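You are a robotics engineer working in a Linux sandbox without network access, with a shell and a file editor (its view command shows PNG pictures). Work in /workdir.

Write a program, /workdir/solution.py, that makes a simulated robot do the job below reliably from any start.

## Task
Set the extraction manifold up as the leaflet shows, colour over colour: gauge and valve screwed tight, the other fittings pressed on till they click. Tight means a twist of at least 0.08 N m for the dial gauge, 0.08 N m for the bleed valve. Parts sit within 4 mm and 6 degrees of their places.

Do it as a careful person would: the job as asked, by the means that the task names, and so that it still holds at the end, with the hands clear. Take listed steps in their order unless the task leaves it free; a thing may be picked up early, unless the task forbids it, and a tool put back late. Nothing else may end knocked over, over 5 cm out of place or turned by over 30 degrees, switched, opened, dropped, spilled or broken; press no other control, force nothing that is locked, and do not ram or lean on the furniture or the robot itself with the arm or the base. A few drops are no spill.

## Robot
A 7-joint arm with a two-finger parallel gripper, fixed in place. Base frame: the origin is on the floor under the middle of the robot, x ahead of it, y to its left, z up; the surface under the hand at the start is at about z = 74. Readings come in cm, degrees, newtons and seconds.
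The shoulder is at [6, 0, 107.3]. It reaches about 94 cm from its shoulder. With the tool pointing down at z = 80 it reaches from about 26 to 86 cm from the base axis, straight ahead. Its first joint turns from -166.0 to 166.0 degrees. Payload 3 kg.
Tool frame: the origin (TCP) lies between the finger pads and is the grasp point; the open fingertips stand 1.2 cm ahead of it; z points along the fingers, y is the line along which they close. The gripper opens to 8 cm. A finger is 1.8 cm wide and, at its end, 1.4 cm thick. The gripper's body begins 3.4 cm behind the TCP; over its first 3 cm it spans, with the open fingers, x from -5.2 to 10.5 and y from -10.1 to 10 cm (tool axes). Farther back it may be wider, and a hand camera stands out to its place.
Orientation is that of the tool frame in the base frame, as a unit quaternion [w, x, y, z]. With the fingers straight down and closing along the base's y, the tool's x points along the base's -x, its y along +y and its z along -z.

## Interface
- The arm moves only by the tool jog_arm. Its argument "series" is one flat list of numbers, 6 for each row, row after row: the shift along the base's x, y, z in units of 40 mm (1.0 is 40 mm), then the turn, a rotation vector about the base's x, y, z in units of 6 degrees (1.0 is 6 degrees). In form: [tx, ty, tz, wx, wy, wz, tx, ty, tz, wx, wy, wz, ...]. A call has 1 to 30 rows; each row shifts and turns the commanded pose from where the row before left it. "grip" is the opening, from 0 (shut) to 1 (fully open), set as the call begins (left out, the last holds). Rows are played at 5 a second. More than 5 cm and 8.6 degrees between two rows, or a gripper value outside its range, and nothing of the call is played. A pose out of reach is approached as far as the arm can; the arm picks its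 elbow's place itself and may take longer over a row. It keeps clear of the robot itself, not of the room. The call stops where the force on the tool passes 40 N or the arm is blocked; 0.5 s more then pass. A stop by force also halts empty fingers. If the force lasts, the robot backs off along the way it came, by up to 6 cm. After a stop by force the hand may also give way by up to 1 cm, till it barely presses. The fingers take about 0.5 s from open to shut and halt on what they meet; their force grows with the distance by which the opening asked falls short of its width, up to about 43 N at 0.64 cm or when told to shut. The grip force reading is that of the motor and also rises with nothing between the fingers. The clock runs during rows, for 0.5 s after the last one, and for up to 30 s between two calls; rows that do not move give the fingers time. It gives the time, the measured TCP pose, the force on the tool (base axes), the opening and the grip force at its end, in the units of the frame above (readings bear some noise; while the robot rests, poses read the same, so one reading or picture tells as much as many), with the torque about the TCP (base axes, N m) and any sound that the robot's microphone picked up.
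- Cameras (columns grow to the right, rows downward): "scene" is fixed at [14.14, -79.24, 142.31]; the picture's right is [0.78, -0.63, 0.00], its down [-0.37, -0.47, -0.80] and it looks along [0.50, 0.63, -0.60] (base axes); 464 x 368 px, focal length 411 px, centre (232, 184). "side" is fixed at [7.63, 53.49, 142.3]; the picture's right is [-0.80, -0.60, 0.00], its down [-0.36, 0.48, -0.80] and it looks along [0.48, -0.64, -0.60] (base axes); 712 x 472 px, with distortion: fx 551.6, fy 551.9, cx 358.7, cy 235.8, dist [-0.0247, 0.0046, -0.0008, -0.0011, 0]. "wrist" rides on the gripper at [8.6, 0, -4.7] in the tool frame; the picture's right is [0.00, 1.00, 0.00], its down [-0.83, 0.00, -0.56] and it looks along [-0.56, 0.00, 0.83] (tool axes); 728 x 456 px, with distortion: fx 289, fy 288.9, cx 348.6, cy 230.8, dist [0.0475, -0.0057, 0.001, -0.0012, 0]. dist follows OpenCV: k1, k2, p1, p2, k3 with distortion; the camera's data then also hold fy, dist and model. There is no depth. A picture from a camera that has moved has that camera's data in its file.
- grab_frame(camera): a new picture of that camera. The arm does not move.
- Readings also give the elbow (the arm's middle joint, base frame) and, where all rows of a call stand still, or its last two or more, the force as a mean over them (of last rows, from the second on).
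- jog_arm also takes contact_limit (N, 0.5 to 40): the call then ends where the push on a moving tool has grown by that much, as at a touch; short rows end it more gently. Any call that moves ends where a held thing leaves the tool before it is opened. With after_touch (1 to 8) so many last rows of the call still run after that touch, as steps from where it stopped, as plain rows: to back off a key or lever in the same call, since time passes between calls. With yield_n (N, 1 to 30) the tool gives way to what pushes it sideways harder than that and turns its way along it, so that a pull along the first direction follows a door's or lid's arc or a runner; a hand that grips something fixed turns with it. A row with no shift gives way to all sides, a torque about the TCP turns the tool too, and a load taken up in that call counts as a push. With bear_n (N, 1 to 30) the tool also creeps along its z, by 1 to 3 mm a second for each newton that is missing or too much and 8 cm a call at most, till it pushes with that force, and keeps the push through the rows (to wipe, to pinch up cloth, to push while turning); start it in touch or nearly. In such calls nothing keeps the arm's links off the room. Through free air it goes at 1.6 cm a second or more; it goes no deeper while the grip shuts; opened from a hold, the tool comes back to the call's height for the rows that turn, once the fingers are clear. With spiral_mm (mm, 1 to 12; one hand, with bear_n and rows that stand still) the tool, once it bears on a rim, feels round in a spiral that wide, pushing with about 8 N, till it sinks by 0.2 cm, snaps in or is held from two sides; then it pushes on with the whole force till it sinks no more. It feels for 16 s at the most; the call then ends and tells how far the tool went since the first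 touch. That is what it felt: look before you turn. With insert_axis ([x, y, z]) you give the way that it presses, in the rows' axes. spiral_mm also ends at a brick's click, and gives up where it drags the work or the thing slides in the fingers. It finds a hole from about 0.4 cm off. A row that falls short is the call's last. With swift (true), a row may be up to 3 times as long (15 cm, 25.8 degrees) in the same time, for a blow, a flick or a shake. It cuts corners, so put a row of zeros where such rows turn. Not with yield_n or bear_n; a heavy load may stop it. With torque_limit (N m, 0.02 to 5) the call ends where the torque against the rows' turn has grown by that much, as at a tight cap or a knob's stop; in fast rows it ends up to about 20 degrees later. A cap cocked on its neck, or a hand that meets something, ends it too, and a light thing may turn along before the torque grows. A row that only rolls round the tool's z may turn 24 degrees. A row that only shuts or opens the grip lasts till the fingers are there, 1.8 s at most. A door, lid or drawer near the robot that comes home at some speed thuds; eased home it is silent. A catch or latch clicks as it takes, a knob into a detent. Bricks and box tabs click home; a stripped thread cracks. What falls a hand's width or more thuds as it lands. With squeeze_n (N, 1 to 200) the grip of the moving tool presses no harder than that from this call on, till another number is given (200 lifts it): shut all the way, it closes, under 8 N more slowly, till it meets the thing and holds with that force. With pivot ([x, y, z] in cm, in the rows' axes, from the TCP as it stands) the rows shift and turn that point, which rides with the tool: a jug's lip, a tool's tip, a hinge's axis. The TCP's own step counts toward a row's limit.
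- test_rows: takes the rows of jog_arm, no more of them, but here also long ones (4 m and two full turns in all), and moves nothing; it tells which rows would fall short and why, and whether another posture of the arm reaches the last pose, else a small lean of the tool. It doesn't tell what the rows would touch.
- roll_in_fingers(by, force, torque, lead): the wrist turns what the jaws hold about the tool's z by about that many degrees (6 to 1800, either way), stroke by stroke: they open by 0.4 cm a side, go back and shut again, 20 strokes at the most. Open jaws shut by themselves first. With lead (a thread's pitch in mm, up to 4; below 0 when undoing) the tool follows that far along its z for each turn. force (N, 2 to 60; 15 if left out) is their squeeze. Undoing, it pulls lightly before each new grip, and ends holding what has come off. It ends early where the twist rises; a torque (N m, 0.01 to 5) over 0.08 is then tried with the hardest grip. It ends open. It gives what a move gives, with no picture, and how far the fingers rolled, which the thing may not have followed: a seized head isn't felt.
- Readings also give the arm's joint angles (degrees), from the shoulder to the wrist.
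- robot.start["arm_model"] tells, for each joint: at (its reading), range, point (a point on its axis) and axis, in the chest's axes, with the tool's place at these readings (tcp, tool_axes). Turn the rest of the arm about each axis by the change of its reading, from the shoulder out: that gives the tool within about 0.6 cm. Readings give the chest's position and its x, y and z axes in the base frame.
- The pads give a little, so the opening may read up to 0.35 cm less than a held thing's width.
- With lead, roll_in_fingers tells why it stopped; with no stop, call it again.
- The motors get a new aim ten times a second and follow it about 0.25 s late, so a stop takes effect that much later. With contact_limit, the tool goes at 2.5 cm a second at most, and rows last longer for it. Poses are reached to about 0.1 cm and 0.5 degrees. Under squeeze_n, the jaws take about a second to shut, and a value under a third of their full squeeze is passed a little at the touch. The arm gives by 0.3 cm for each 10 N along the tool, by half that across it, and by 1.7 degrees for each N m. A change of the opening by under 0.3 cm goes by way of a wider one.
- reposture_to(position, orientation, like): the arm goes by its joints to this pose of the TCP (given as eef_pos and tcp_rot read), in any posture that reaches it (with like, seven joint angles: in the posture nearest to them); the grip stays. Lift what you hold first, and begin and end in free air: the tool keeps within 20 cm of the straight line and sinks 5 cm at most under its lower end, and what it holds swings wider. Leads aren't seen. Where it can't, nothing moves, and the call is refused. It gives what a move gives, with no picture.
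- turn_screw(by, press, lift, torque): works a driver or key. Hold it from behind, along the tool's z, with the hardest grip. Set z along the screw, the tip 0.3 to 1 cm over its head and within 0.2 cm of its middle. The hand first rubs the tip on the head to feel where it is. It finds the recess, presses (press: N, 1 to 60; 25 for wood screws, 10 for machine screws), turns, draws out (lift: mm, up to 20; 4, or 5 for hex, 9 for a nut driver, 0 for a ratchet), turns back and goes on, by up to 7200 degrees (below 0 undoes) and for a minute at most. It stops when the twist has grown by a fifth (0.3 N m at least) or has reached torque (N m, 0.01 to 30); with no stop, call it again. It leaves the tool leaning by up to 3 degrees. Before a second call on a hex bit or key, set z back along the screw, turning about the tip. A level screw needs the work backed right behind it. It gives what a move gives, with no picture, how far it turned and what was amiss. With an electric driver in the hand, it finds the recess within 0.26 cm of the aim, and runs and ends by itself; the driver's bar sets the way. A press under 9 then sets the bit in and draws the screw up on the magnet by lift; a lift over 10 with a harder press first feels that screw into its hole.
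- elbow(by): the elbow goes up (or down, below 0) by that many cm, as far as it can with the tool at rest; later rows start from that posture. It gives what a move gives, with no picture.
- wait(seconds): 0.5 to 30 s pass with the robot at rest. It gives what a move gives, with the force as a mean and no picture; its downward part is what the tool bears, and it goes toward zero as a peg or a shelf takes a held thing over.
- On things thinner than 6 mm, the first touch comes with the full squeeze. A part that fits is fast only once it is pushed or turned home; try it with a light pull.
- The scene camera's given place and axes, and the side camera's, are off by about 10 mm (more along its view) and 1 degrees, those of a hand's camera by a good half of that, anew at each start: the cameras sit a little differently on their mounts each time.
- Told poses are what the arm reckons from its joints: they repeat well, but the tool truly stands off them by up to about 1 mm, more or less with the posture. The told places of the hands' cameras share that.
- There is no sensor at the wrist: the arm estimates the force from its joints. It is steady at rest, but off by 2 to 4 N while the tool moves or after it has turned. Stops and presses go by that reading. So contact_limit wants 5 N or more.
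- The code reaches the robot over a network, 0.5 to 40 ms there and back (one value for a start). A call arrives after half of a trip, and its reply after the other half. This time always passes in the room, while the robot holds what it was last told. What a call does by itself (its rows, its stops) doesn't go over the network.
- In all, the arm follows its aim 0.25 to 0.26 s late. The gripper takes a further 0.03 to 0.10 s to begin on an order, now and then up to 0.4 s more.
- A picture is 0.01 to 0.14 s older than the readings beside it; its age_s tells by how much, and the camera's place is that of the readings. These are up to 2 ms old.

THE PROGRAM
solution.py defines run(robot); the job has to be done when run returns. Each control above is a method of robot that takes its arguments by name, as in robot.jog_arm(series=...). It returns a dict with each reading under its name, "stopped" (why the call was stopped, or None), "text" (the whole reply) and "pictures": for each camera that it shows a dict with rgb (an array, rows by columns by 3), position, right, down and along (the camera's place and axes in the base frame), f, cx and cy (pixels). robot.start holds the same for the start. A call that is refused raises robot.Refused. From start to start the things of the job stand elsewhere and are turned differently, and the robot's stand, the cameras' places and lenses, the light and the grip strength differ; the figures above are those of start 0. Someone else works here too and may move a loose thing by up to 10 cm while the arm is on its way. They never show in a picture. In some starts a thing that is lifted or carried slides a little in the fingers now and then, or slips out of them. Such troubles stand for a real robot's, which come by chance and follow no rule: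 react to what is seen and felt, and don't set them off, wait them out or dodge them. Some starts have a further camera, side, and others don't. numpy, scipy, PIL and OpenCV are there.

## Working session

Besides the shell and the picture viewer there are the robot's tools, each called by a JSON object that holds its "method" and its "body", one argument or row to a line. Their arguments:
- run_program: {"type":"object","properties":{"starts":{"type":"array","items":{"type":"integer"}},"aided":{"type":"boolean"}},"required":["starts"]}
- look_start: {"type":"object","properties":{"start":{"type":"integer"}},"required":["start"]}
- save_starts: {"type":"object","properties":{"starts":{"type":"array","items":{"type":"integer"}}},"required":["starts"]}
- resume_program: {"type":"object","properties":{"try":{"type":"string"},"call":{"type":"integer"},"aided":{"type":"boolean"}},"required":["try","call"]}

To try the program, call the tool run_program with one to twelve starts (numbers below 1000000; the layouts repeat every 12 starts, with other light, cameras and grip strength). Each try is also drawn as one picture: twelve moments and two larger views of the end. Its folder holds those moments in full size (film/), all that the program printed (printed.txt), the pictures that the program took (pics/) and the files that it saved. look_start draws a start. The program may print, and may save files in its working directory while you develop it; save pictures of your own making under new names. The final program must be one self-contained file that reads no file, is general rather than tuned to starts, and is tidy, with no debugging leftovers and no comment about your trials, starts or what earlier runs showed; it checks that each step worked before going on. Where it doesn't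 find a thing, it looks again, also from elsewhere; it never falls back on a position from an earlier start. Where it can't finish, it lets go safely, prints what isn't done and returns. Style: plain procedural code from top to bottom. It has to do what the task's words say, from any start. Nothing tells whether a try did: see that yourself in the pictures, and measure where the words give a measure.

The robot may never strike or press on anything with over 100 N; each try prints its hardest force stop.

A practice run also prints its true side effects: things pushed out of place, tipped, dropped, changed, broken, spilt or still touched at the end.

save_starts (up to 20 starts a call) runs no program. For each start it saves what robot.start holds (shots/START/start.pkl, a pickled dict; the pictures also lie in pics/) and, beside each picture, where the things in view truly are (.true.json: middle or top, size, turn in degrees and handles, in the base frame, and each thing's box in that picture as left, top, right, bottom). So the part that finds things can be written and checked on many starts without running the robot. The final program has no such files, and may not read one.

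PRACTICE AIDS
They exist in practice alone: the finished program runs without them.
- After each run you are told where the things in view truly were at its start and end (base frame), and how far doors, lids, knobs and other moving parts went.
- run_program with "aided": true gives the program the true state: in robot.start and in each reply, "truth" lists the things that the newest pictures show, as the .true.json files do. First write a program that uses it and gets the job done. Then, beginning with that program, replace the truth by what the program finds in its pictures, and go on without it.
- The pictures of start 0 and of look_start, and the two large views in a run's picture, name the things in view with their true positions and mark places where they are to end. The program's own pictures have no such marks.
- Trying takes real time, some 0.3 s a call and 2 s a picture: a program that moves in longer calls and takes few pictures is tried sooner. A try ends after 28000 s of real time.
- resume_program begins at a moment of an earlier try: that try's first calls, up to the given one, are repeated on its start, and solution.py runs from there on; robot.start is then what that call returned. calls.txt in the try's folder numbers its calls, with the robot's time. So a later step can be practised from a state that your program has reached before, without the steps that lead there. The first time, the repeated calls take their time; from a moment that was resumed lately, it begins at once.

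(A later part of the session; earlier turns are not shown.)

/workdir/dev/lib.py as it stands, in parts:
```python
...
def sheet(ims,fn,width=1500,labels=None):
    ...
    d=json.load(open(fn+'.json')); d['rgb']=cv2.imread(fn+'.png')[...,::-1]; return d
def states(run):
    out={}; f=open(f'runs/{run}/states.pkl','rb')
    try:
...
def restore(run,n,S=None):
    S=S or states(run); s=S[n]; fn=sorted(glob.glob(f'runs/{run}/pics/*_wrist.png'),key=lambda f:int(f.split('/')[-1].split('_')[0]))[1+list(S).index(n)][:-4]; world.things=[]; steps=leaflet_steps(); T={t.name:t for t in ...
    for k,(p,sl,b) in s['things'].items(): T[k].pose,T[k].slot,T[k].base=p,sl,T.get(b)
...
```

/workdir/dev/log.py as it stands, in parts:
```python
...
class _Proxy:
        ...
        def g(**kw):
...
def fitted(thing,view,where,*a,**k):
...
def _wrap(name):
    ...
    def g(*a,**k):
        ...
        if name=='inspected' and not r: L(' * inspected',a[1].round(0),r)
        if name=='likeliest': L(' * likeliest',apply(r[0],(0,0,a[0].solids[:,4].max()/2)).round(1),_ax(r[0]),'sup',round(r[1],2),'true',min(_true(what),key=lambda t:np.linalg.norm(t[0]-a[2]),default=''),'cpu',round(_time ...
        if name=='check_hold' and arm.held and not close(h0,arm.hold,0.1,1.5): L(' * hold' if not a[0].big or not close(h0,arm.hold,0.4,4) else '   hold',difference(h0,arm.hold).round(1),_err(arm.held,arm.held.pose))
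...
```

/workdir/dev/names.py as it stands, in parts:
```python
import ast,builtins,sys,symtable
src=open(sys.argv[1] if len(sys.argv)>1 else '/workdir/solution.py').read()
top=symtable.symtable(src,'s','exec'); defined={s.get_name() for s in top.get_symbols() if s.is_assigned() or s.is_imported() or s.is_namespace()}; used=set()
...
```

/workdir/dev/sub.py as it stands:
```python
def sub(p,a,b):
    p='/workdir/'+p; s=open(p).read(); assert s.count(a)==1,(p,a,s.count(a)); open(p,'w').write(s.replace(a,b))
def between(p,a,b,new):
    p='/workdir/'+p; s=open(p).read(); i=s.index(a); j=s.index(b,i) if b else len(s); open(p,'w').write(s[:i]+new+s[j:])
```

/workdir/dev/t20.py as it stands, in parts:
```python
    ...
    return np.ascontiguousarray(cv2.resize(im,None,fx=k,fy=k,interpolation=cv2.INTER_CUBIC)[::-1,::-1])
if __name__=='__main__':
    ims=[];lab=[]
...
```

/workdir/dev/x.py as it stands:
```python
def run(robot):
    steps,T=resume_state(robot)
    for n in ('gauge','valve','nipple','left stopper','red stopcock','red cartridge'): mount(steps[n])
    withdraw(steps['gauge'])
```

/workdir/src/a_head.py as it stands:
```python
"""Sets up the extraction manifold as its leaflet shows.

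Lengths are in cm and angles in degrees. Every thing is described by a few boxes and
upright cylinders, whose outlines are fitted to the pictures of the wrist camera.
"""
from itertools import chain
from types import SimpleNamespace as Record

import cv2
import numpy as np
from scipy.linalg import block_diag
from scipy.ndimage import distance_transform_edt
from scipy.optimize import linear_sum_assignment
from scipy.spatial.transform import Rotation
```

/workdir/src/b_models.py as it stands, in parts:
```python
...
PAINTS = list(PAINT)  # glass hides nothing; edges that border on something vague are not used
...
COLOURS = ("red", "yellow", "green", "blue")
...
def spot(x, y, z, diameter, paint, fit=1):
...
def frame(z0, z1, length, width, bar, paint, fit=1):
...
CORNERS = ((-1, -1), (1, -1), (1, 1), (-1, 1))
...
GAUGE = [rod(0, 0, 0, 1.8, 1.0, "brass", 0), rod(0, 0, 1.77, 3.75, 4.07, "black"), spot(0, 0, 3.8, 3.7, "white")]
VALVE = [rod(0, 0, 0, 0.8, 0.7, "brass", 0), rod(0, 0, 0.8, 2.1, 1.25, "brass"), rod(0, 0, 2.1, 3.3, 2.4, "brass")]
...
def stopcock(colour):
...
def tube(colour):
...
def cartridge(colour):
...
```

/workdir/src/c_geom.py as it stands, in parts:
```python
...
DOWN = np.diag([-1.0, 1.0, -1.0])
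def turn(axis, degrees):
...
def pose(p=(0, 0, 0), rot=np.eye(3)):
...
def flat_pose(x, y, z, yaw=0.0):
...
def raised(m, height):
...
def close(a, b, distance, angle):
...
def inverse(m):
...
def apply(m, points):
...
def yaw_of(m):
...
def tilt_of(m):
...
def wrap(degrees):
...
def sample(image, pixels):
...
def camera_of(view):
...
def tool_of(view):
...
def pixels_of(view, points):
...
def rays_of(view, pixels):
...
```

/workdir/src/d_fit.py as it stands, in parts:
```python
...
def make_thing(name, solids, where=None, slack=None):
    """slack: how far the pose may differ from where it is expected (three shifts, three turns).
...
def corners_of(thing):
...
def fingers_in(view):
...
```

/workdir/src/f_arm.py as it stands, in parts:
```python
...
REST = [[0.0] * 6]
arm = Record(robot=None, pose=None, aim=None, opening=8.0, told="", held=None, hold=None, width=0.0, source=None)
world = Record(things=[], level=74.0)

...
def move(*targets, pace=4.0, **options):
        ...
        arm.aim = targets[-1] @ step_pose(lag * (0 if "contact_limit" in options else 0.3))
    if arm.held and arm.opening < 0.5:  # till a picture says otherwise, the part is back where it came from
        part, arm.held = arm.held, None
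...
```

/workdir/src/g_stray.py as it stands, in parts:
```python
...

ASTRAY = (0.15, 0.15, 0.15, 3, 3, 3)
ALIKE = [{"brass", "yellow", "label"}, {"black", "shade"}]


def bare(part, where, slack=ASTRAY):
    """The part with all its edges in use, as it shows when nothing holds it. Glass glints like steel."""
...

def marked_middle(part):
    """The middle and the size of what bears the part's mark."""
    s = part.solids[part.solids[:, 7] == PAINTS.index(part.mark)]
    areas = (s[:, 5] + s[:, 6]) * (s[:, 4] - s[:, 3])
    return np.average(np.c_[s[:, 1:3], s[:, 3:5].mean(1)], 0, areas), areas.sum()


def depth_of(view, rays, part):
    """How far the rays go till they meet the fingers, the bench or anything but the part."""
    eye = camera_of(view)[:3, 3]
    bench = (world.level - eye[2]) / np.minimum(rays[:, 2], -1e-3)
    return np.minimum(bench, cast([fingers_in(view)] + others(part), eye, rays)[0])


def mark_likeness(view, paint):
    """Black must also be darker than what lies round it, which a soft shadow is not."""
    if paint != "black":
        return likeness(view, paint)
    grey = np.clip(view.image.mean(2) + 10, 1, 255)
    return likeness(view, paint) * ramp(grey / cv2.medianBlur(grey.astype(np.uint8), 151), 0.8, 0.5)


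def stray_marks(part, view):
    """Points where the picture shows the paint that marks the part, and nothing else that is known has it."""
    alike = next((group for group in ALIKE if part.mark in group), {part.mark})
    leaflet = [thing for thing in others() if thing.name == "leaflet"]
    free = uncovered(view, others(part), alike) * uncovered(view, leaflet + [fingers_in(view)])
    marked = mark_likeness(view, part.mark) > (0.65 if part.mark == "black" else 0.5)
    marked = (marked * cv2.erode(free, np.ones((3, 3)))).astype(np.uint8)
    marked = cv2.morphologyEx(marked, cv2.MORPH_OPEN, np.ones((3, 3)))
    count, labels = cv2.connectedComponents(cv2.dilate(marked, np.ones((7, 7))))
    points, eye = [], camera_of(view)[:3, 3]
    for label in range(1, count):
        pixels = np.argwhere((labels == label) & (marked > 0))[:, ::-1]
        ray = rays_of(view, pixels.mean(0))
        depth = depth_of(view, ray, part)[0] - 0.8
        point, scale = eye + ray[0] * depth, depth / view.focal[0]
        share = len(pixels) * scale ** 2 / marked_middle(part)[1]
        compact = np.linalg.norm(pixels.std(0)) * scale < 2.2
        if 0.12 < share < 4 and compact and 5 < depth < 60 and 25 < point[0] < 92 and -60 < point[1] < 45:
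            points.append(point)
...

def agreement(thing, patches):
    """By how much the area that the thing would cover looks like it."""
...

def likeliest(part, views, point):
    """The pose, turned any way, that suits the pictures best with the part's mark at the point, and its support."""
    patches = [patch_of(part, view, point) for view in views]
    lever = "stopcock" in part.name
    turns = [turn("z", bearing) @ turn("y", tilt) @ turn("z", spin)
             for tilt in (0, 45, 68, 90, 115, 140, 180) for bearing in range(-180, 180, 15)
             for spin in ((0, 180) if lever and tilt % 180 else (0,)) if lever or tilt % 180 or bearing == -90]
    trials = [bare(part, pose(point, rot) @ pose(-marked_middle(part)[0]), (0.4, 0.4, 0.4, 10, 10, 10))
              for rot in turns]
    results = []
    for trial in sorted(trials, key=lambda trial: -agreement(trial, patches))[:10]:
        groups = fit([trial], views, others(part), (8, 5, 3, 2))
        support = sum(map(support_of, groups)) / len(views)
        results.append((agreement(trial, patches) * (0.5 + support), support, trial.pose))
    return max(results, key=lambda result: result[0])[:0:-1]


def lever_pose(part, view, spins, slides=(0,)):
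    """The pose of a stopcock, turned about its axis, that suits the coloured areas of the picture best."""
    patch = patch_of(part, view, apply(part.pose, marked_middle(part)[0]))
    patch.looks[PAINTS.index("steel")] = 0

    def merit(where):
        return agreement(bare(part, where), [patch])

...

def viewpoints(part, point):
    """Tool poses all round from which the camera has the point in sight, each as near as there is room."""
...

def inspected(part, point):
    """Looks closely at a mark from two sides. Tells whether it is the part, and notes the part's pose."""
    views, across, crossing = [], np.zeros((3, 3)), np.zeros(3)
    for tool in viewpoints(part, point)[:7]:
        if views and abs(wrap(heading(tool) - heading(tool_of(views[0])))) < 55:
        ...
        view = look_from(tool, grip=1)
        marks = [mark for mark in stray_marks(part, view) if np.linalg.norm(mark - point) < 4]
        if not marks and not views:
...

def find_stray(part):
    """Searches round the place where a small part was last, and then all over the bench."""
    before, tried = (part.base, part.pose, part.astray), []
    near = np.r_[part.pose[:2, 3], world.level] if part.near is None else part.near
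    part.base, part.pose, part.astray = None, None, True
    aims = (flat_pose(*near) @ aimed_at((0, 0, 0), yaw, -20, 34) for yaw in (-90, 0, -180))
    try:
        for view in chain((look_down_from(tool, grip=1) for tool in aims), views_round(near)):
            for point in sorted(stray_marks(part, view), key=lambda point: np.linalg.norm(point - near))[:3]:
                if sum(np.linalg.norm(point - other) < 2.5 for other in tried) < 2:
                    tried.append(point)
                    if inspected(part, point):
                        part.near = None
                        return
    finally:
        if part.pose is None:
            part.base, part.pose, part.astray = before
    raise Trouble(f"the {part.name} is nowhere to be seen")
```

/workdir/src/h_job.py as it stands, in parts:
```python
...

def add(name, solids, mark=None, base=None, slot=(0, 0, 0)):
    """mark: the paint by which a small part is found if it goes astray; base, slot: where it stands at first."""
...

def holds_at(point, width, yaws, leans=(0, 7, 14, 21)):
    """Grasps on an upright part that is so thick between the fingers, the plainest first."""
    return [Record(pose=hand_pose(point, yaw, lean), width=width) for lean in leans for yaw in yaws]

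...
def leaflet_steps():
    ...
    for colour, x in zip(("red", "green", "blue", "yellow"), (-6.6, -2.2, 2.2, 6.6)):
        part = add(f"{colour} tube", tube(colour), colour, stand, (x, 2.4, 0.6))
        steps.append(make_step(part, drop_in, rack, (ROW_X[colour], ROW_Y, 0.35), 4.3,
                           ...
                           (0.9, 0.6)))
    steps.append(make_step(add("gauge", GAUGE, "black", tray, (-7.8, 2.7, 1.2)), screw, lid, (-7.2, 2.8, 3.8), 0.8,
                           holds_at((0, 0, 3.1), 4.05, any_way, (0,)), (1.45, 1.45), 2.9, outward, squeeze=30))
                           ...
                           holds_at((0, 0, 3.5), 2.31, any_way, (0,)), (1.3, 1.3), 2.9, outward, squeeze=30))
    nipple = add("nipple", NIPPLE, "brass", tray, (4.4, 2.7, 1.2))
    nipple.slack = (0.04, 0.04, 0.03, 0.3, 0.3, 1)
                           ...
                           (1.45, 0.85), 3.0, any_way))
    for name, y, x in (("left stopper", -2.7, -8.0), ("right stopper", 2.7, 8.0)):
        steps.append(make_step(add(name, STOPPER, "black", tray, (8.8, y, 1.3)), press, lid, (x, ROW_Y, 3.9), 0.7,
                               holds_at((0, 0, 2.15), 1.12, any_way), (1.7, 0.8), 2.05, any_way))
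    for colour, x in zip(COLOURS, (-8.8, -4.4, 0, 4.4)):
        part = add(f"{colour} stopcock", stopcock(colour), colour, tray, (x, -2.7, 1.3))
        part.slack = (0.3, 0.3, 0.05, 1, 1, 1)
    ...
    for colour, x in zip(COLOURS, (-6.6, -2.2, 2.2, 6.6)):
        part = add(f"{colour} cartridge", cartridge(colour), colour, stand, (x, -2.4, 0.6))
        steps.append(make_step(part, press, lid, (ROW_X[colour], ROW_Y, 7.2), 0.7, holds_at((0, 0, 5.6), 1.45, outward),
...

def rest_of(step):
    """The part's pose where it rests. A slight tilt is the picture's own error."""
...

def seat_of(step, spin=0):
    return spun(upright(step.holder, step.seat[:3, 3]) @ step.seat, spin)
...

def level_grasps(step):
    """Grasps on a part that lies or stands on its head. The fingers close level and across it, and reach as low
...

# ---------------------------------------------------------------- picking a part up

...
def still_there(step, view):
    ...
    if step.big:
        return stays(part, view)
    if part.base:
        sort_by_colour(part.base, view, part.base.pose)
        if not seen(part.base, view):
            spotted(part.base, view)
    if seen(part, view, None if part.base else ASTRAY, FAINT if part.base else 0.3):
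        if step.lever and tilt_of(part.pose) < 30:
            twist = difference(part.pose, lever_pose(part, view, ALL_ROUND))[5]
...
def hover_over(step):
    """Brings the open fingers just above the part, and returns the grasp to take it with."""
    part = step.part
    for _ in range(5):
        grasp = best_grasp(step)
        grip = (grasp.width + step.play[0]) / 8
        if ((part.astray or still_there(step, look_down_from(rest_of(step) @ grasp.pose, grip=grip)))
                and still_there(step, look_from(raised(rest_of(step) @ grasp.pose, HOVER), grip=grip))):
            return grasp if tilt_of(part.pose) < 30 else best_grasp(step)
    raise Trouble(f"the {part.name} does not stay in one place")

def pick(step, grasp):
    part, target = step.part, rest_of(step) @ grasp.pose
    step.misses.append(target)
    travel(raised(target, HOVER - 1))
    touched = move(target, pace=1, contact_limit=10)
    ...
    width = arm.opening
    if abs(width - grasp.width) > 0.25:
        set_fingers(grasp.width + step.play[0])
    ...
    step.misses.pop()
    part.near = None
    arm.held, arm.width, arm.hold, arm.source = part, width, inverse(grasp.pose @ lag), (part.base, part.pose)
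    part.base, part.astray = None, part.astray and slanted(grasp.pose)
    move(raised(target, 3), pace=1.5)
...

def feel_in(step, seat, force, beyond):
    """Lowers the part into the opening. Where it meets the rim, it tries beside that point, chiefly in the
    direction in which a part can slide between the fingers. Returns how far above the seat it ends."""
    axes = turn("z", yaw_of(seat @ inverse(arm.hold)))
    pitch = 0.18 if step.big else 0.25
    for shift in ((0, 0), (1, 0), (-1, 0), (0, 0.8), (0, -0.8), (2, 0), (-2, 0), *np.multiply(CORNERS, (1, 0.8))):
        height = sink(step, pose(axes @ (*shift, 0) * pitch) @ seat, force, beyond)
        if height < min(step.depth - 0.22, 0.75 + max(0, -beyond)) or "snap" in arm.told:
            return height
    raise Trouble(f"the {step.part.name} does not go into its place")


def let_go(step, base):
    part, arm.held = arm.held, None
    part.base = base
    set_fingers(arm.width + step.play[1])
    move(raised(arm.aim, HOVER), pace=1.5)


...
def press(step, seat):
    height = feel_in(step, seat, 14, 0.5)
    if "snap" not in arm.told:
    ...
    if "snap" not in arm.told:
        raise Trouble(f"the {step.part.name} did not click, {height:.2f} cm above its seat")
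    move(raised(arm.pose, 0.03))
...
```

```bash
cd /workdir && python3 - <<'E'
import sys; sys.path.insert(0,'dev')
from sub import *
G='src/g_stray.py'; J='src/h_job.py'
between(G,'ASTRAY = ','def bare','''ASTRAY = (0.15, 0.15, 0.15, 3, 3, 3)
ALIKE = dict(brass={"yellow", "label"}, yellow={"brass", "label"}, black={"shade"})


''')
between(G,'def marked_middle','def agreement','''def marked_middle(part):
    """The middle and the size of what bears the part's mark."""
    s = part.solids[part.solids[:, 7] == PAINTS.index(part.marks[0])]
    areas = (s[:, 5] + s[:, 6]) * (s[:, 4] - s[:, 3])
    return np.average(np.c_[s[:, 1:3], s[:, 3:5].mean(1)], 0, areas), areas.sum()


def behind(part, view, rays):
    """How far the rays go till they meet the fingers, the bench or anything but the part, and what paint that has."""
    eye = camera_of(view)[:3, 3]
    depth, paints, _ = cast([fingers_in(view)] + others(part), eye, rays)
    return np.minimum(depth, (world.level - eye[2]) / np.minimum(rays[:, 2], -1e-3)), paints


def mark_likeness(view, paint):
    """Black and white must also stand out from what lies round them, which a soft shadow or sheen does not."""
    if paint not in ("black", "white"):
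        return likeness(view, paint)
    grey = np.clip(view.image.mean(2) + 10, 1, 255)
    ratio = grey / cv2.medianBlur(grey.astype(np.uint8), 151)
    return likeness(view, paint) * (ramp(ratio, 0.78, 0.48) if paint == "black" else ramp(ratio, 1.1, 1.4))


def stray_marks(part, view, last):
    """Points where the picture shows the paints that mark the part, and nothing else that is known has them.
    The part's outline near its last pose counts as a mark too."""
    leaflet = [thing for thing in others() if thing.name == "leaflet"]
    marked = np.zeros(view.image.shape[:2], np.uint8)
    for paint in part.marks:
        free = uncovered(view, others(part), ALIKE.get(paint, set()) | {paint})
        free = cv2.erode(free * uncovered(view, leaflet + [fingers_in(view)]), np.ones((3, 3)))
        marked[mark_likeness(view, paint) * free > 0.55] = 1
    marked = cv2.morphologyEx(marked, cv2.MORPH_OPEN, np.ones((3, 3)))
    count, labels = cv2.connectedComponents(cv2.dilate(marked, np.ones((7, 7))))
    points, eye, (middle, area) = [], camera_of(view)[:3, 3], marked_middle(part)
    for label in range(1, count):
        pixels = np.argwhere((labels == label) & (marked > 0))[:, ::-1]
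        ray = rays_of(view, pixels.mean(0))
        depth = behind(part, view, ray)[0][0] - 0.8
        point, scale = eye + ray[0] * depth, depth / view.focal[0]
        fitting = 0.12 < len(pixels) * scale ** 2 / area < 4 and np.linalg.norm(pixels.std(0)) * scale < 2.2
        if fitting and 5 < depth < 60 and 25 < point[0] < 92 and -60 < point[1] < 45:
            points.append(point)
    where, support = fitted(part, view, last, ASTRAY)
    if support > 0.35 and all(np.linalg.norm(point - apply(where, middle)) > 2.5 for point in points):
        points.append(apply(where, middle))
    return points


def patch_of(part, view, point):
    """The rays round the point, how far each goes, and how much its pixel looks like each paint of the part.
    A pixel says nothing for a paint that the thing behind it has too."""
    eye = camera_of(view)[:3, 3]
    size = 1 + np.linalg.norm(corners_of(bare(part, np.eye(4))) - marked_middle(part)[0], axis=2).max()
    steps = np.linspace(-size, size, 90) * view.focal[0] / np.linalg.norm(point - eye)
    pixels = pixels_of(view, point) + np.stack(np.meshgrid(steps, steps), -1)
    rays, looks = rays_of(view, pixels), np.zeros((len(PAINTS), 90 * 90))
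    depth, background = behind(part, view, rays)
    for paint in np.unique(bare(part, None).solids[:, 7]).astype(int):
        like = sample(mark_likeness(view, PAINTS[paint]), pixels).ravel()
        full = np.median(np.r_[like[like > 0.25], 1]) if PAINTS[paint] in COLOURS else 0.8
        looks[paint] = np.minimum(like / full - 0.5, 0.7 * (background != paint))
    return Record(eye=eye, rays=rays, depth=depth, looks=looks * (size / 45) ** 2)


''')
between(G,'def likeliest','def lever_pose','''def likeliest(part, views, point):
    """The pose, turned any way, that suits the pictures best with the part's mark near the point, and its support."""
    patches = [patch_of(part, view, point) for view in views]

    def merit(where):
        return agreement(bare(part, where), patches)

    lever = part.name.endswith("stopcock")
    turns = [turn("z", bearing) @ turn("y", tilt) @ turn("z", spin)
             for tilt in (0, 20, 45, 68, 90, 115, 140, 180) for bearing in range(-180, 180, 15 + 30 * (tilt == 20))
             for spin in (range(0, 360, 45 if tilt == 20 else 180) if lever and tilt % 180 else (0,))
             if lever or tilt % 180 or bearing == -90]
    results = []
    for where in sorted((pose(point, rot) @ pose(-marked_middle(part)[0]) for rot in turns), key=merit)[-10:]:
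        for shift in np.vstack([0.4 * np.eye(3), 0.2 * np.eye(3)]):
            where = max((pose(k * shift) @ where for k in (0, 1, -1)), key=merit)
        trial = bare(part, where, (0.3, 0.3, 0.3, 10, 10, 10))
        support = sum(map(support_of, fit([trial], views, others(part)))) / len(views)
        results.append((merit(trial.pose) * (0.5 + support), support, trial.pose))
    _, support, where = max(results, key=lambda result: result[0])
    return where, support


''')
sub(G,'def inspected(part, point):','def inspected(part, point, last):')
sub(G,'for mark in stray_marks(part, view) if','for mark in stray_marks(part, view, last) if')
between(G,'def find_stray',None,'''def find_stray(part):
    """Searches round the place where a small part was last, and then all over the bench."""
    base, last, astray, tried = part.base, part.pose, part.astray, []
    near = np.r_[last[:2, 3], world.level] if part.near is None else part.near
    part.base, part.pose, part.astray, part.near = None, None, True, None
    aims = (flat_pose(*near) @ aimed_at((0, 0, 0), yaw, -20, 34) for yaw in (-90, 0, -180))
    try:
        for view in chain((look_down_from(tool, grip=1) for tool in aims), views_round(near)):
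            for point in sorted(stray_marks(part, view, last), key=lambda mark: np.linalg.norm(mark - near))[:3]:
                if sum(np.linalg.norm(point - other) < 2.5 for other in tried) < 2:
                    tried.append(point)
                    if inspected(part, point, last):
                        return
    finally:
        if part.pose is None:
            part.base, part.pose, part.astray = base, last, astray
    raise Trouble(f"the {part.name} is nowhere to be seen")


''')
between(J,'def add(','def holds_at','''def add(name, solids, marks=(), base=None, slot=(0, 0, 0)):
    """marks: the paints by which a small part is found if it goes astray; base, slot: where it stands at first."""
    thing = make_thing(name, solids, None, IN_SLOT if base else ON_BENCH)
    thing.marks, thing.base, thing.slot = marks, base, pose(slot)
    world.things.append(thing)
    return thing


''')
s=open('/workdir/'+J).read()
s=s.replace('tube(colour), colour,','tube(colour), [colour],').replace('stopcock(colour), colour,','stopcock(colour), [colour],').replace('cartridge(colour), colour,','cartridge(colour), [colour],')
s=s.replace('NIPPLE, "brass"','NIPPLE, ["brass"]').replace('STOPPER, "black"','STOPPER, ["black"]')
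open('/workdir/'+J,'w').write(s)
between(J,'    steps.append(make_step(add("gauge"','    nipple = add','''    gauge = add("gauge", GAUGE, ["black", "white"], tray, (-7.8, 2.7, 1.2))
    steps.append(make_step(gauge, screw, lid, (-7.2, 2.8, 3.8), 0.8, holds_at((0, 0, 3.1), 4.05, any_way, (0,)),
                           (1.45, 1.45), 2.9, outward, squeeze=30))
    valve = add("valve", VALVE, ["brass"], tray, (0, 2.7, 1.2))
    steps.append(make_step(valve, screw, lid, (3.4, 2.8, 3.8), 0.8, holds_at((0, 0, 3.5), 2.31, any_way, (0,)),
                           (1.3, 1.3), 2.9, outward, squeeze=30))
''')
sub(J,'Record(pose=hand_pose(point, yaw, lean), width=width) for lean','Record(pose=hand_pose(point, yaw, lean), width=width, firm=True) for lean')
between(J,'def level_grasps','# ---------------------------------------------------------------- picking a part up','''def reaching_down(step, point, yaw, lean):
    """A tool pose at a point of a fallen part, whose fingers close level: across the part at yaw 0."""
    along = step.part.pose[:3, 0 if tilt_of(step.part.pose) > 160 else 2]
    rot = turn("z", np.degrees(np.arctan2(along[1], along[0])) + yaw) @ turn("y", -lean) @ DOWN
    return pose(apply(step.part.pose, point), rot)


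def level_grasp(step, tool, width, firm):
    """The grasp at this tool pose, raised till the fingertips are clear of what the part lies on."""
    tips = apply(tool, finger_points(width + step.play[0]))
    spare = max(tool[2, 3], apply(step.part.pose, (0, 0, step.neck / 2))[2]) - 0.3 - tips[:, 2].min()
    lift = 0
    for _ in range(3):
        lift = min(spare, lift + max(0, 0.11 - clearance(tips + (0, 0, lift), step.part)))
    return Record(pose=inverse(step.part.pose) @ raised(tool, lift), width=width, firm=firm)


def neck_grasps(step):
    """Grasps across a fallen part's neck. Those that point most nearly along the part come first."""
    yaws = range(0, 360, 30 if tilt_of(step.part.pose) > 160 and not step.lever else 180)
    tools = [reaching_down(step, (*step.point[:2], step.neck), yaw, lean) for yaw in yaws for lean in LEANS]
    return sorted((level_grasp(step, tool, step.grasps[0].width, True) for tool in tools),
                  key=lambda grasp: slant(grasp.pose))


def makeshift_grasps(step):
    """Grasps anywhere on a fallen part and at any angle, good enough to lift it out of a tight spot."""
    solids = bare(step.part, None).solids
    skin = np.vstack([block((x - hx, x + hx), (y - hy, y + hy), (z0, z1), 0.3) * (1 - 0.15 * is_rod, 1, 1)
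                      for is_rod, x, y, z0, z1, hx, hy, _, _ in solids])
    grasps = []
    for yaw, lean, share, aside in product(sorted(range(0, 360, 20), key=lambda yaw: -abs(np.cos(np.radians(yaw)))),
                                           (0, -30, 20), (0.6, 0.95, 0.3), (0, 0.55, -0.55)):
        tool = reaching_down(step, (0, 0, share * solids[:, 4].max()), yaw, lean) @ pose((aside, 0, 0))
        points = apply(inverse(tool) @ step.part.pose, skin)
        between = points[(abs(points[:, 0]) < 1.0) & (points[:, 2] < 1.2), 1]
        if len(between) and 0.9 < np.ptp(between) < 8 - step.play[0]:
            tool = tool @ pose((0, (between.min() + between.max()) / 2, 0))
            grasps.append(level_grasp(step, tool, np.ptp(between), False))
    return grasps


def merit_of(step, grasp):
    """The room that the grasp leaves where the part rests. A grasp that has missed before counts less."""
    tool = rest_of(step) @ grasp.pose
    room = room_at(tool, grasp.width + step.play[0], step.part)
    misses = sum(close(tool, miss, 0.6, 4) for miss in step.misses)
    return (min(0.3, room) if stands(step) else 3 * min(0.08, room)) - 0.5 * misses


def best_grasp(step):
    """The plainest grasp that leaves enough room at both ends of the way, or else the one that leaves most."""
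    best, most, roomiest = None, -np.inf, -np.inf
    for rank, grasp in enumerate(step.grasps if stands(step) else neck_grasps(step)):
        merit = merit_of(step, grasp)
        if merit - 0.015 * rank + 0.3 > most:
            end = max(-0.5, best_spin(step, grasp.pose, grasp.width)[1] if slant(grasp.pose) < 78 else -1)
            if merit - 0.015 * rank + end > most:
                best, most, roomiest = grasp, merit - 0.015 * rank + end, merit
    if stands(step) or roomiest > 0:
        return best
    return max([best] + makeshift_grasps(step), key=lambda grasp: merit_of(step, grasp))


''')
between(J,'def rest_of','def seat_of','''def stands(step):
    return step.big or tilt_of(step.part.pose) < 30


def rest_of(step):
    """The part's pose where it rests. A slight tilt is the picture's own error."""
    slight = tilt_of(step.part.pose) < (4 if step.part.astray else 8)
    return upright(step.part, step.point) if slight else step.part.pose


''')
sub(J,'''        return stays(part, view)
    if part.base:
''','''        return stays(part, view)
    if part.near is not None:
        find_stray(part)
        return False
    if part.base:
''')
sub(J,'if step.lever and tilt_of(part.pose) < 30:','if step.lever and stands(step):')
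sub(J,'return grasp if tilt_of(part.pose) < 30 else best_grasp(step)','return grasp if stands(step) else best_grasp(step)')
sub(J,'''    if abs(width - grasp.width) > 0.25:''','''    if not (grasp.width - 0.25 if grasp.firm else 0.5) < width < grasp.width + 0.25:''')
sub(J,'''    part.near = None
    arm.held,''','''    arm.held,''')
sub(J,'''        pick(step, grasp)
    grasp = inverse(arm.hold)
    if slant(grasp) > 78 or slant(grasp) > 60 and best_spin(step, grasp, arm.width)[1] < 0:
''','''        pick(step, grasp)
    grasp = inverse(arm.hold)
    if not arm.firm or slant(grasp) > 78 or slant(grasp) > 60 and best_spin(step, grasp, arm.width)[1] < 0:
''')
sub(J,'''    part.base, part.astray = None, part.astray and slanted(grasp.pose)''','''    arm.firm, part.base, part.astray = grasp.firm, None, part.astray and slanted(grasp.pose)''')
sub('src/f_arm.py','''arm = Record(robot=None, pose=None, aim=None, opening=8.0, told="", held=None, hold=None, width=0.0, source=None)''','''arm = Record(robot=None, pose=None, aim=None, opening=8.0, told="",
             held=None, hold=None, width=0.0, firm=True, source=None)''')
between(J,'def feel_in','def let_go','''def feel_in(step, seat, force, beyond):
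    """Lowers the part into the opening. Where it meets the rim, it tries beside that point, chiefly in the
    direction in which a part can slide between the fingers."""
    axes = turn("z", yaw_of(seat @ inverse(arm.hold))) * (0.18 if step.big else 0.25)
    inside = 0.53 if step.way is screw else min(step.depth - 0.22, 0.75 + max(0, -beyond))
    shifts = [(0, 0), (1, 0), (-1, 0), (0, 0.8), (0, -0.8), (2, 0), (-2, 0), *np.multiply(CORNERS, (1, 0.8))]
    seats, heights = [pose(axes @ (x, y, 0)) @ seat for x, y in shifts], []
    for guess in seats:
        heights.append(sink(step, guess, force, beyond))
        if heights[-1] < inside or "snap" in arm.told:
            return
    lowest = int(np.argmin(heights))
    if heights[lowest] > min(inside + 0.25, max(heights) - 0.15):
        raise Trouble(f"the {step.part.name} does not go into its place")
    sink(step, seats[lowest], force, beyond)


''')
sub(J,'''    height = feel_in(step, seat, 14, 0.5)''','''    feel_in(step, seat, 14, 0.5)''')
sub(J,'''did not click, {height:.2f} cm above its seat")''','''did not click")''')
sub('src/a_head.py','import chain','import chain, product')
sub('src/f_arm.py','''  # till a picture says otherwise, the part is back where it came from''','''  # the search for it begins below the hand and where it came from''')
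sub(J,'''        if ((part.astray or still_there''','''        if ((part.astray and part.near is None or still_there''')
E
grep -n "\.mark\b" src/*.py dev/log.py; grep -n "depth_of" src/*.py; dev/mk.sh; python3 dev/names.py; awk 'length>120' src/*.py
```

```text
unused globals []
        if ((part.astray and part.near is None or still_there(step, look_down_from(rest_of(step) @ grasp.pose, grip=grip)))
```

```bash
cd /workdir && python3 - <<'E'
import sys; sys.path.insert(0,'dev')
from sub import *
J='src/h_job.py'
sub(J,'''        if ((part.astray and part.near is None or still_there''','''        if ((part.astray or still_there''')
sub(J,'''    if part.near is not None:
        find_stray(part)
        return False
''','')
sub(J,'''    part = step.part
    for _ in range(5):
        grasp = best_grasp(step)''','''    part = step.part
    if part.near is not None and not step.big:
        find_stray(part)
    for _ in range(5):
        grasp = best_grasp(step)''')
sub('dev/lib.py',"steps=leaflet_steps(); T=","steps=leaflet_steps(); STEPS.update({s.part.name:s for s in steps}); T=")
sub('dev/lib.py',"def states(run):","STEPS={}\ndef states(run):")
E
cat > dev/t39.py <<'E'
import sys,time; sys.path.insert(0,'dev')
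from lib import *
def redo(run,name,ns,point,S=None):
    S=S or states(run); views=[]; A=np.zeros((3,3)); b=np.zeros(3); point=np.array(point,float)
    for n in ns:
        v,T,tr=restore(run,n,S); p=T[name]; p.pose=None; p.astray=True; views.append(v)
        ms=stray_marks(p,v,flat_pose(30,40,74)); m=min(ms,key=lambda m:np.linalg.norm(m-point)); print('  marks',np.round(ms,1).tolist())
        r=rays_of(v,pixels_of(v,m))[0]; A+=np.eye(3)-np.outer(r,r); b+=(np.eye(3)-np.outer(r,r))@m
    t0=time.time(); w,s=likeliest(p,views,np.linalg.solve(A,b)); t1=time.time()
    print(name,apply(w,(0,0,p.solids[:,4].max()/2)).round(1),round(tilt_of(w)),round(np.degrees(np.arctan2(w[1,2],w[0,2]))),round(s,2),[(t['centre'],t['yaw'],t['tilt']) for t in tr.get('stopper' if 'stopper' in name else name,[])],round(t1-t0,1))
    p.pose=w; st=STEPS[name]; g=best_grasp(st); tool=rest_of(st)@g.pose
    print('  grasp firm',g.firm,'w',round(g.width,2),'slant',round(slant(g.pose)),'lean',round(180-tilt_of(tool)),'head',round(heading(tool)),'at',g.pose[:3,3].round(1),'merit',round(merit_of(st,g),2),round(time.time()-t1,1))
    return views,p
if __name__=='__main__':
    run='024_start12'; S=states(run); ks=list(S); prev=lambda n:(ks[ks.index(n)-1],n)
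    for name,n,pt in (('gauge',219,(56,-35,77)),('valve',628,(64,-14,88)),('valve',649,(44,8,75)),('nipple',705,(59,-47,75)),('nipple',727,(44,8,75)),('left stopper',772,(39,-43,75)),('left stopper',794,(43,8,75)),('red stopcock',839,(44,-35,75))):
        redo(run,name,prev(n),pt,S)
E
python3 dev/t39.py
```

```text
  marks [[82.4, -40.1, 75.1]]
  marks [[56.9, -36.9, 74.7]]
gauge [ 55.6 -36.6  86.5] 45 -28 0.0 [([55.8, -35.4, 77.9], -113.0, 0)] 2.8
  grasp firm True w 4.05 slant 5 lean 40 head 5 at [0.  0.  2.9] merit 0.24 0.3
  marks [[65.1, -13.7, 87.9]]
  marks [[65.0, -13.5, 87.9]]
valve [ 64.9 -13.7  89.1] 175 11 0.57 [([64.0, -14.1, 88.5], 113.0, 99)] 2.2
  grasp firm True w 2.31 slant 135 lean 40 head 12 at [0.  0.1 2. ] merit 0.24 1.4
  marks [[44.3, 7.9, 74.7]]
  marks [[44.3, 7.8, 74.7]]
valve [43.7  7.7 75.1] 60 32 0.61 [([43.8, 7.7, 75.0], 116.0, 67)] 3.3
  grasp firm True w 2.31 slant 20 lean 40 head 22 at [ 0.  -0.   2.9] merit 0.24 0.2
  marks [[61.2, -47.4, 74.7]]
  marks [[61.0, -47.2, 74.7]]
nipple [ 59.2 -47.1  75. ] 110 166 0.58 [([59.3, -46.9, 74.7], 63.0, 99)] 2.5
  grasp firm True w 1.34 slant 95 lean 15 head 205 at [-0.7  0.   2.8] merit 0.24 0.5
  marks [[42.0, 8.1, 74.7]]
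  marks [[41.9, 8.0, 74.7]]
nipple [43.1  8.4 76.1] 41 16 0.42 [([43.7, 8.0, 74.8], -91.0, 90)] 2.4
  grasp firm True w 1.34 slant 1 lean 40 head 4 at [0. 0. 3.] merit 0.24 0.2
  marks [[39.2, -43.3, 74.7], [45.1, -37.1, 74.6], [46.1, -38.8, 76.6], [48.4, -29.2, 74.5]]
  marks [[39.3, -43.4, 74.7], [46.3, -38.8, 76.6], [56.6, -33.4, 76.4]]
left stopper [ 39.  -43.1  74.6] 87 -48 0.98 [([39.1, -43.2, 74.6], 43.0, 90), ([48.9, -48.9, 76.5], -113.0, 0)] 2.6
  grasp firm True w 1.12 slant 127 lean 40 head 180 at [-0.9  0.   2.1] merit 0.21 0.9
  marks [[43.1, 8.2, 74.7]]
  marks [[43.2, 8.3, 74.7]]
left stopper [43.   8.2 74.5] 93 1 1.0 [([43.0, 8.2, 74.6], 91.0, 90), ([48.9, -48.9, 76.5], -113.0, 0)] 2.1
  grasp firm True w 1.12 slant 68 lean 25 head -10 at [-1. -0.  2.] merit 0.24 0.7
  marks [[44.6, -34.1, 74.7], [43.8, -35.3, 74.7]]
  marks [[44.5, -34.0, 74.7]]
red stopcock [ 45.1 -35.1  70.7] 179 -45 0.07 [([44.7, -34.8, 74.5], -156.0, 90)] 4.5
  grasp firm False w 2.41 slant 150 lean 30 head -115 at [-0.5 -0.5 -0.3] merit -7.73 7.2
```

```bash
cd /workdir && cat > dev/t40.py <<'E'
import sys,time; sys.path.insert(0,'dev')
from lib import *
run='024_start12'; S=states(run); ims=[]
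for n in (198,213,216,219):
    v,T,tr=restore(run,n,S); p=T['gauge']; p.pose=None; p.astray=True
    m=np.dstack([mark_likeness(v,'black'),mark_likeness(v,'white'),1-uncovered(v,others(p),{'black','shade','white'})*uncovered(v,[fingers_in(v)])])
    ims+=[cv2.resize(a[::-1,::-1],None,fx=.5,fy=.5) for a in (np.clip(v.image[...,::-1]*1.2,0,255).astype(np.uint8),(m*255).astype(np.uint8))]
sheet(ims,'o.png')
E
python3 dev/t40.py
```

```text
(no output)
```

View /workdir/o.png

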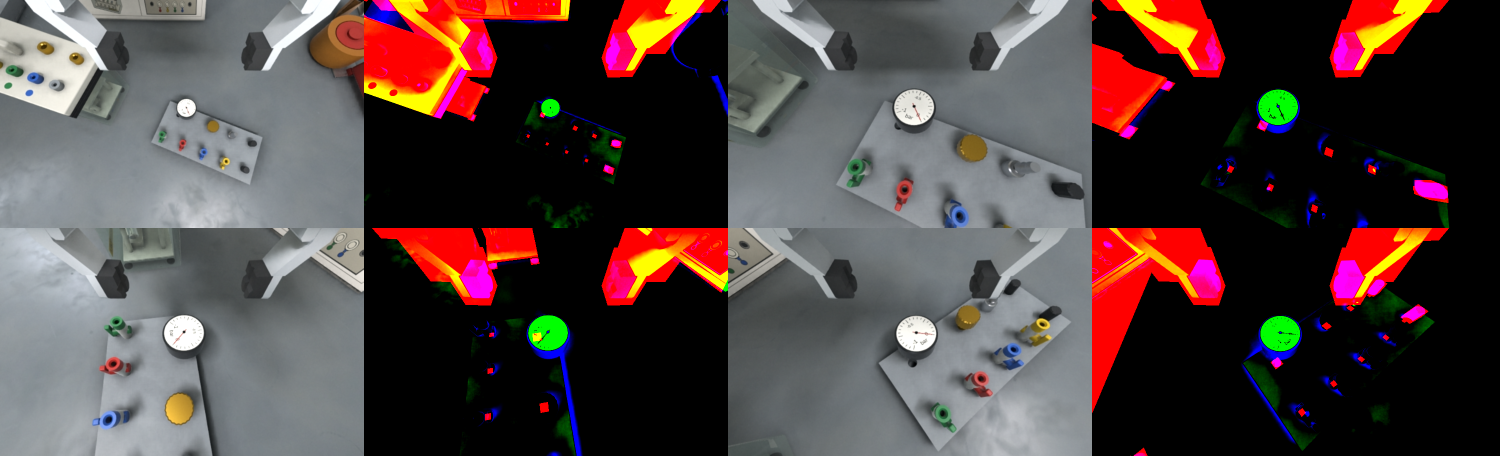

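```bash
cd /workdir && python3 - <<'E'
import sys; sys.path.insert(0,'dev')
from sub import *
G='src/g_stray.py'; J='src/h_job.py'
sub(G,'''    marked = cv2.morphologyEx(marked, cv2.MORPH_OPEN, np.ones((3, 3)))
    count, labels = cv2.connectedComponents(cv2.dilate(marked, np.ones((7, 7))))
    points, eye, (middle, area) = [], camera_of(view)[:3, 3], marked_middle(part)
''','''    points, eye, (middle, area) = [], camera_of(view)[:3, 3], marked_middle(part)
    thin, apart = (np.ones((max(2, round(size * view.focal[0] / (eye[2] - world.level))),) * 2)
                   for size in (0.25 * np.sqrt(area), 0.9))
    marked = cv2.morphologyEx(cv2.morphologyEx(marked, cv2.MORPH_CLOSE, np.ones((3, 3))), cv2.MORPH_OPEN, thin)
    count, labels = cv2.connectedComponents(cv2.dilate(marked, apart))
''')
sub(G,'''def marked_middle(part):''','''def skin_of(part):
    """Points all over the part, in its own frame."""
    points = []
    for is_rod, x, y, z0, z1, hx, hy, _, _ in bare(part, None).solids:
        angles = np.radians(range(0, 360, 30))
        ring = np.c_[np.cos(angles), np.sin(angles)] if is_rod else np.array(CORNERS)
        points += [(x + i * hx, y + j * hy, z) for i, j in ring for z in np.linspace(z0, z1, int((z1 - z0) / 0.4) + 2)]
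    return np.array(points)


def marked_middle(part):''')
between(G,'def likeliest','def lever_pose','''def unrest(part, where):
    """How far the part, at this pose, would be from resting on something on both sides of its middle."""
    skin = apply(where, skin_of(part))
    along = (skin - skin.mean(0))[:, :2] @ where[:2, 2]
    gaps = [clearance(skin[side * along > -0.4], part) for side in (-1, 1)]
    return max(0, *gaps, world.level - skin[:, 2].min())


def likeliest(part, views, points):
    """The pose, turned any way, that suits the pictures best with the part's mark near one of the points,
    and its support."""
    patches = [patch_of(part, view, points[0]) for view in views]

    def merit(where):
        return agreement(bare(part, where), patches)

    lever = part.name.endswith("stopcock")
    turns = [turn("z", bearing) @ turn("y", tilt) @ turn("z", spin) for tilt in (0, 20, 45, 68, 90, 115, 140, 180)
             for bearing in range(-180, 180, 45 if tilt == 20 else 15)
             for spin in (range(0, 360, 45 if tilt == 20 else 180) if lever and tilt % 180 else (0,))
             if lever or tilt % 180 or bearing == -90]
    guesses = [pose(point, rot) @ pose(-marked_middle(part)[0]) for point in points for rot in turns]
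    guesses = sorted(guesses, key=merit)[-40:]
    results = []
    for where in sorted(guesses, key=lambda where: merit(where) / (1 + unrest(part, where)))[-12:]:
        for shift in np.vstack([0.4 * np.eye(3), 0.2 * np.eye(3)]):
            where = max((pose(k * shift) @ where for k in (0, 1, -1)), key=merit)
        trial = bare(part, where, (0.3, 0.3, 0.3, 10, 10, 10))
        support = sum(map(support_of, fit([trial], views, others(part)))) / len(views)
        rating = merit(trial.pose) * (0.5 + support) / (1 + (unrest(part, trial.pose) / 0.6) ** 2)
        results.append((rating, support, trial.pose))
    _, support, where = max(results, key=lambda result: result[0])
    return where, support


''')
between(G,'def inspected','def find_stray','''def identified(part, views, marks):
    """Tells whether two pictures show the part at their marks, and notes its pose."""
    rays = [rays_of(view, pixels_of(view, mark))[0] for view, mark in zip(views, marks)]
    across = [np.eye(3) - np.outer(ray, ray) for ray in rays]
    crossing = np.linalg.solve(sum(across), sum(m @ mark for m, mark in zip(across, marks)))
    middle = np.mean(marks, 0)
    plausible = 0.3 < crossing[2] - middle[2] < 8
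    where, support = likeliest(part, views, [crossing] * int(plausible) + [middle])
    part.pose = where if support > 0.3 else None
    return part.pose is not None


def inspected(part, point, last):
    """Looks closely at a mark from two sides. Tells whether it is the part."""
    views, marks = [], []
    for tool in viewpoints(part, point)[:7]:
        if views and abs(wrap(heading(tool) - heading(tool_of(views[0])))) < 75:
            continue
        view = look_from(tool, grip=1)
        found = [mark for mark in stray_marks(part, view, last) if np.linalg.norm(mark - point) < 4]
        if found:
            views.append(view)
            marks.append(min(found, key=lambda mark: np.linalg.norm(mark - point)))
        if len(views) != 1:
            break
    return len(views) == 2 and identified(part, views, marks)


''')
sub(G,'viewpoints(part, point)[:7]','viewpoints(part, point)')
between(J,'    solids = bare(step.part, None).solids','    for yaw, lean, share','''    skin, grasps = skin_of(step.part), []
''')
sub(J,'share * solids[:, 4].max()','share * skin[:, 2].max()')
sub('dev/log.py',"np.linalg.norm(t[0]-a[2])","np.linalg.norm(t[0]-a[2][0])")
between('dev/t39.py',"        r=rays_of(v","    print(name,apply","""        A.append(m)
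    t0=time.time(); import lib; keep={}; _l=lib.likeliest
    def spy(*a): keep['r']=_l(*a); return keep['r']
    lib.likeliest=spy; identified(p,views,A); lib.likeliest=_l; w,s=keep['r']; t1=time.time()
""")
sub('dev/t39.py',"A=np.zeros((3,3))","A=[]")
E
python3 dev/t39.py
```

```text
  marks [[56.3, -34.6, 76.8]]
  marks [[56.9, -37.1, 74.7]]
gauge [ 55.8 -35.4  77.9] 0 143 0.92 [([55.8, -35.4, 77.9], -113.0, 0)] 4.7
  grasp firm True w 4.05 slant 0 lean 0 head -109 at [0.  0.  3.1] merit 0.3 0.1
  marks [[65.2, -13.6, 87.9]]
  marks [[65.0, -13.4, 87.9]]
valve [ 65.6 -13.5  87.6] 46 -163 0.56 [([64.0, -14.1, 88.5], 113.0, 99)] 5.3
  grasp firm True w 2.31 slant 31 lean 15 head 209 at [-0.6 -0.   3.5] merit 0.23 1.1
  marks [[44.4, 8.0, 74.7]]
  marks [[44.4, 7.8, 74.7]]
valve [43.8  7.7 75. ] 58 32 0.64 [([43.8, 7.7, 75.0], 116.0, 67)] 5.0
  grasp firm True w 2.31 slant 18 lean 40 head 22 at [ 0.  -0.   2.9] merit 0.24 0.3
  marks [[61.2, -47.4, 74.7]]
  marks [[61.0, -47.2, 74.7]]
nipple [ 59.3 -46.8  74.7] 98 163 0.46 [([59.3, -46.9, 74.7], 63.0, 99)] 5.3
  grasp firm True w 1.34 slant 83 lean 15 head 202 at [-0.9 -0.   2.9] merit 0.24 0.6
  marks [[42.0, 8.1, 74.7]]
  marks [[41.9, 8.0, 74.7]]
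nipple [42.6  8.3 76.1] 16 8 0.45 [([43.7, 8.0, 74.8], -91.0, 90)] 3.3
  grasp firm True w 1.34 slant 0 lean 16 head 79 at [0.  0.  3.1] merit 0.3 0.2
  marks [[39.2, -43.4, 74.7], [60.7, -33.2, 74.4]]
  marks [[39.5, -43.5, 74.7], [56.7, -33.3, 76.4]]
left stopper [ 39.  -43.2  74.7] 90 -47 0.97 [([39.1, -43.2, 74.6], 43.0, 90), ([48.9, -48.9, 76.5], -113.0, 0)] 2.9
  grasp firm True w 1.12 slant 130 lean 40 head 181 at [-0.9  0.   2.1] merit 0.21 1.0
  marks [[43.2, 8.2, 74.7]]
  marks [[43.2, 8.2, 74.7]]
left stopper [43.   8.2 74.6] 93 1 1.0 [([43.0, 8.2, 74.6], 91.0, 90), ([48.9, -48.9, 76.5], -113.0, 0)] 2.8
  grasp firm True w 1.12 slant 68 lean 25 head -10 at [-1. -0.  2.] merit 0.24 0.7
  marks [[44.5, -34.2, 74.7]]
  marks [[44.6, -34.0, 74.7]]
red stopcock [ 44.3 -35.   74.7] 94 114 0.69 [([44.7, -34.8, 74.5], -156.0, 90)] 5.4
  grasp firm False w 2.5 slant 66 lean 30 head 172 at [-1.   0.1  3.5] merit 0.24 7.5
```

```bash
cd /workdir && cat > dev/t41.py <<'E'
import sys,time; sys.path.insert(0,'dev')
from lib import *
run='024_start12'; S=states(run); ks=list(S); ims=[]
def tpose(c,tilt,bear,h): return pose(c,turn('z',bear)@turn('y',tilt))@pose((0,0,-h/2))
for name,n,c,tilt,bear in (('nipple',727,(43.7,8,74.75),90,-1),('nipple',705,(59.3,-46.9,74.7),99,165),('valve',628,(64,-14.1,88.5),99,23),('valve',649,(43.8,7.7,75.0),67,32)):
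  for k in (ks[ks.index(n)-1],n):
    v,T,tr=restore(run,k,S); p=T[name]; p.pose=None; w=tpose(c,tilt,bear,p.solids[:,4].max())
    x,y=pixels_of(v,np.array(c)); im=np.clip(v.image[...,::-1]*1.3,0,255).astype(np.uint8)
    yy,xx=np.mgrid[0:im.shape[0],0:im.shape[1]]; m=(abs(xx-x)<60)&(abs(yy-y)<60)
    dep,pa,_=cast([bare(p,w)],camera_of(v)[:3,3],rays_of(v,np.c_[xx[m],yy[m]])); r=np.zeros(m.shape); r[m]=np.isfinite(dep)
    lk=(np.dstack([likeness(v,'steel'),likeness(v,'brass'),r*0.7])*255).astype(np.uint8)
    f=lambda a:cv2.resize(cv2.getRectSubPix(a,(110,110),(float(x),float(y)))[::-1,::-1],(186,186),interpolation=cv2.INTER_CUBIC)
    ims.append(np.hstack([f(im),f(lk)]))
S=states('022_start12'); h=[n for n in S if S[n]['held']=='nipple']; hv=[n for n in S if S[n]['held']=='valve']
for n,name in ((h[0],'nipple'),(h[-1],'nipple'),(hv[0],'valve')):
    v,T,tr=restore('022_start12',n,S); x,y=pixels_of(v,apply(T[name].pose,(0,0,2))); im=np.clip(v.image[...,::-1]*1.3,0,255).astype(np.uint8)
    ims.append(cv2.resize(cv2.getRectSubPix(im,(150,150),(float(x),float(y)))[::-1,::-1],(372,372),interpolation=cv2.INTER_CUBIC))
sheet(ims,'o.png')
E
python3 dev/t41.py
```

```text
(no output)
```

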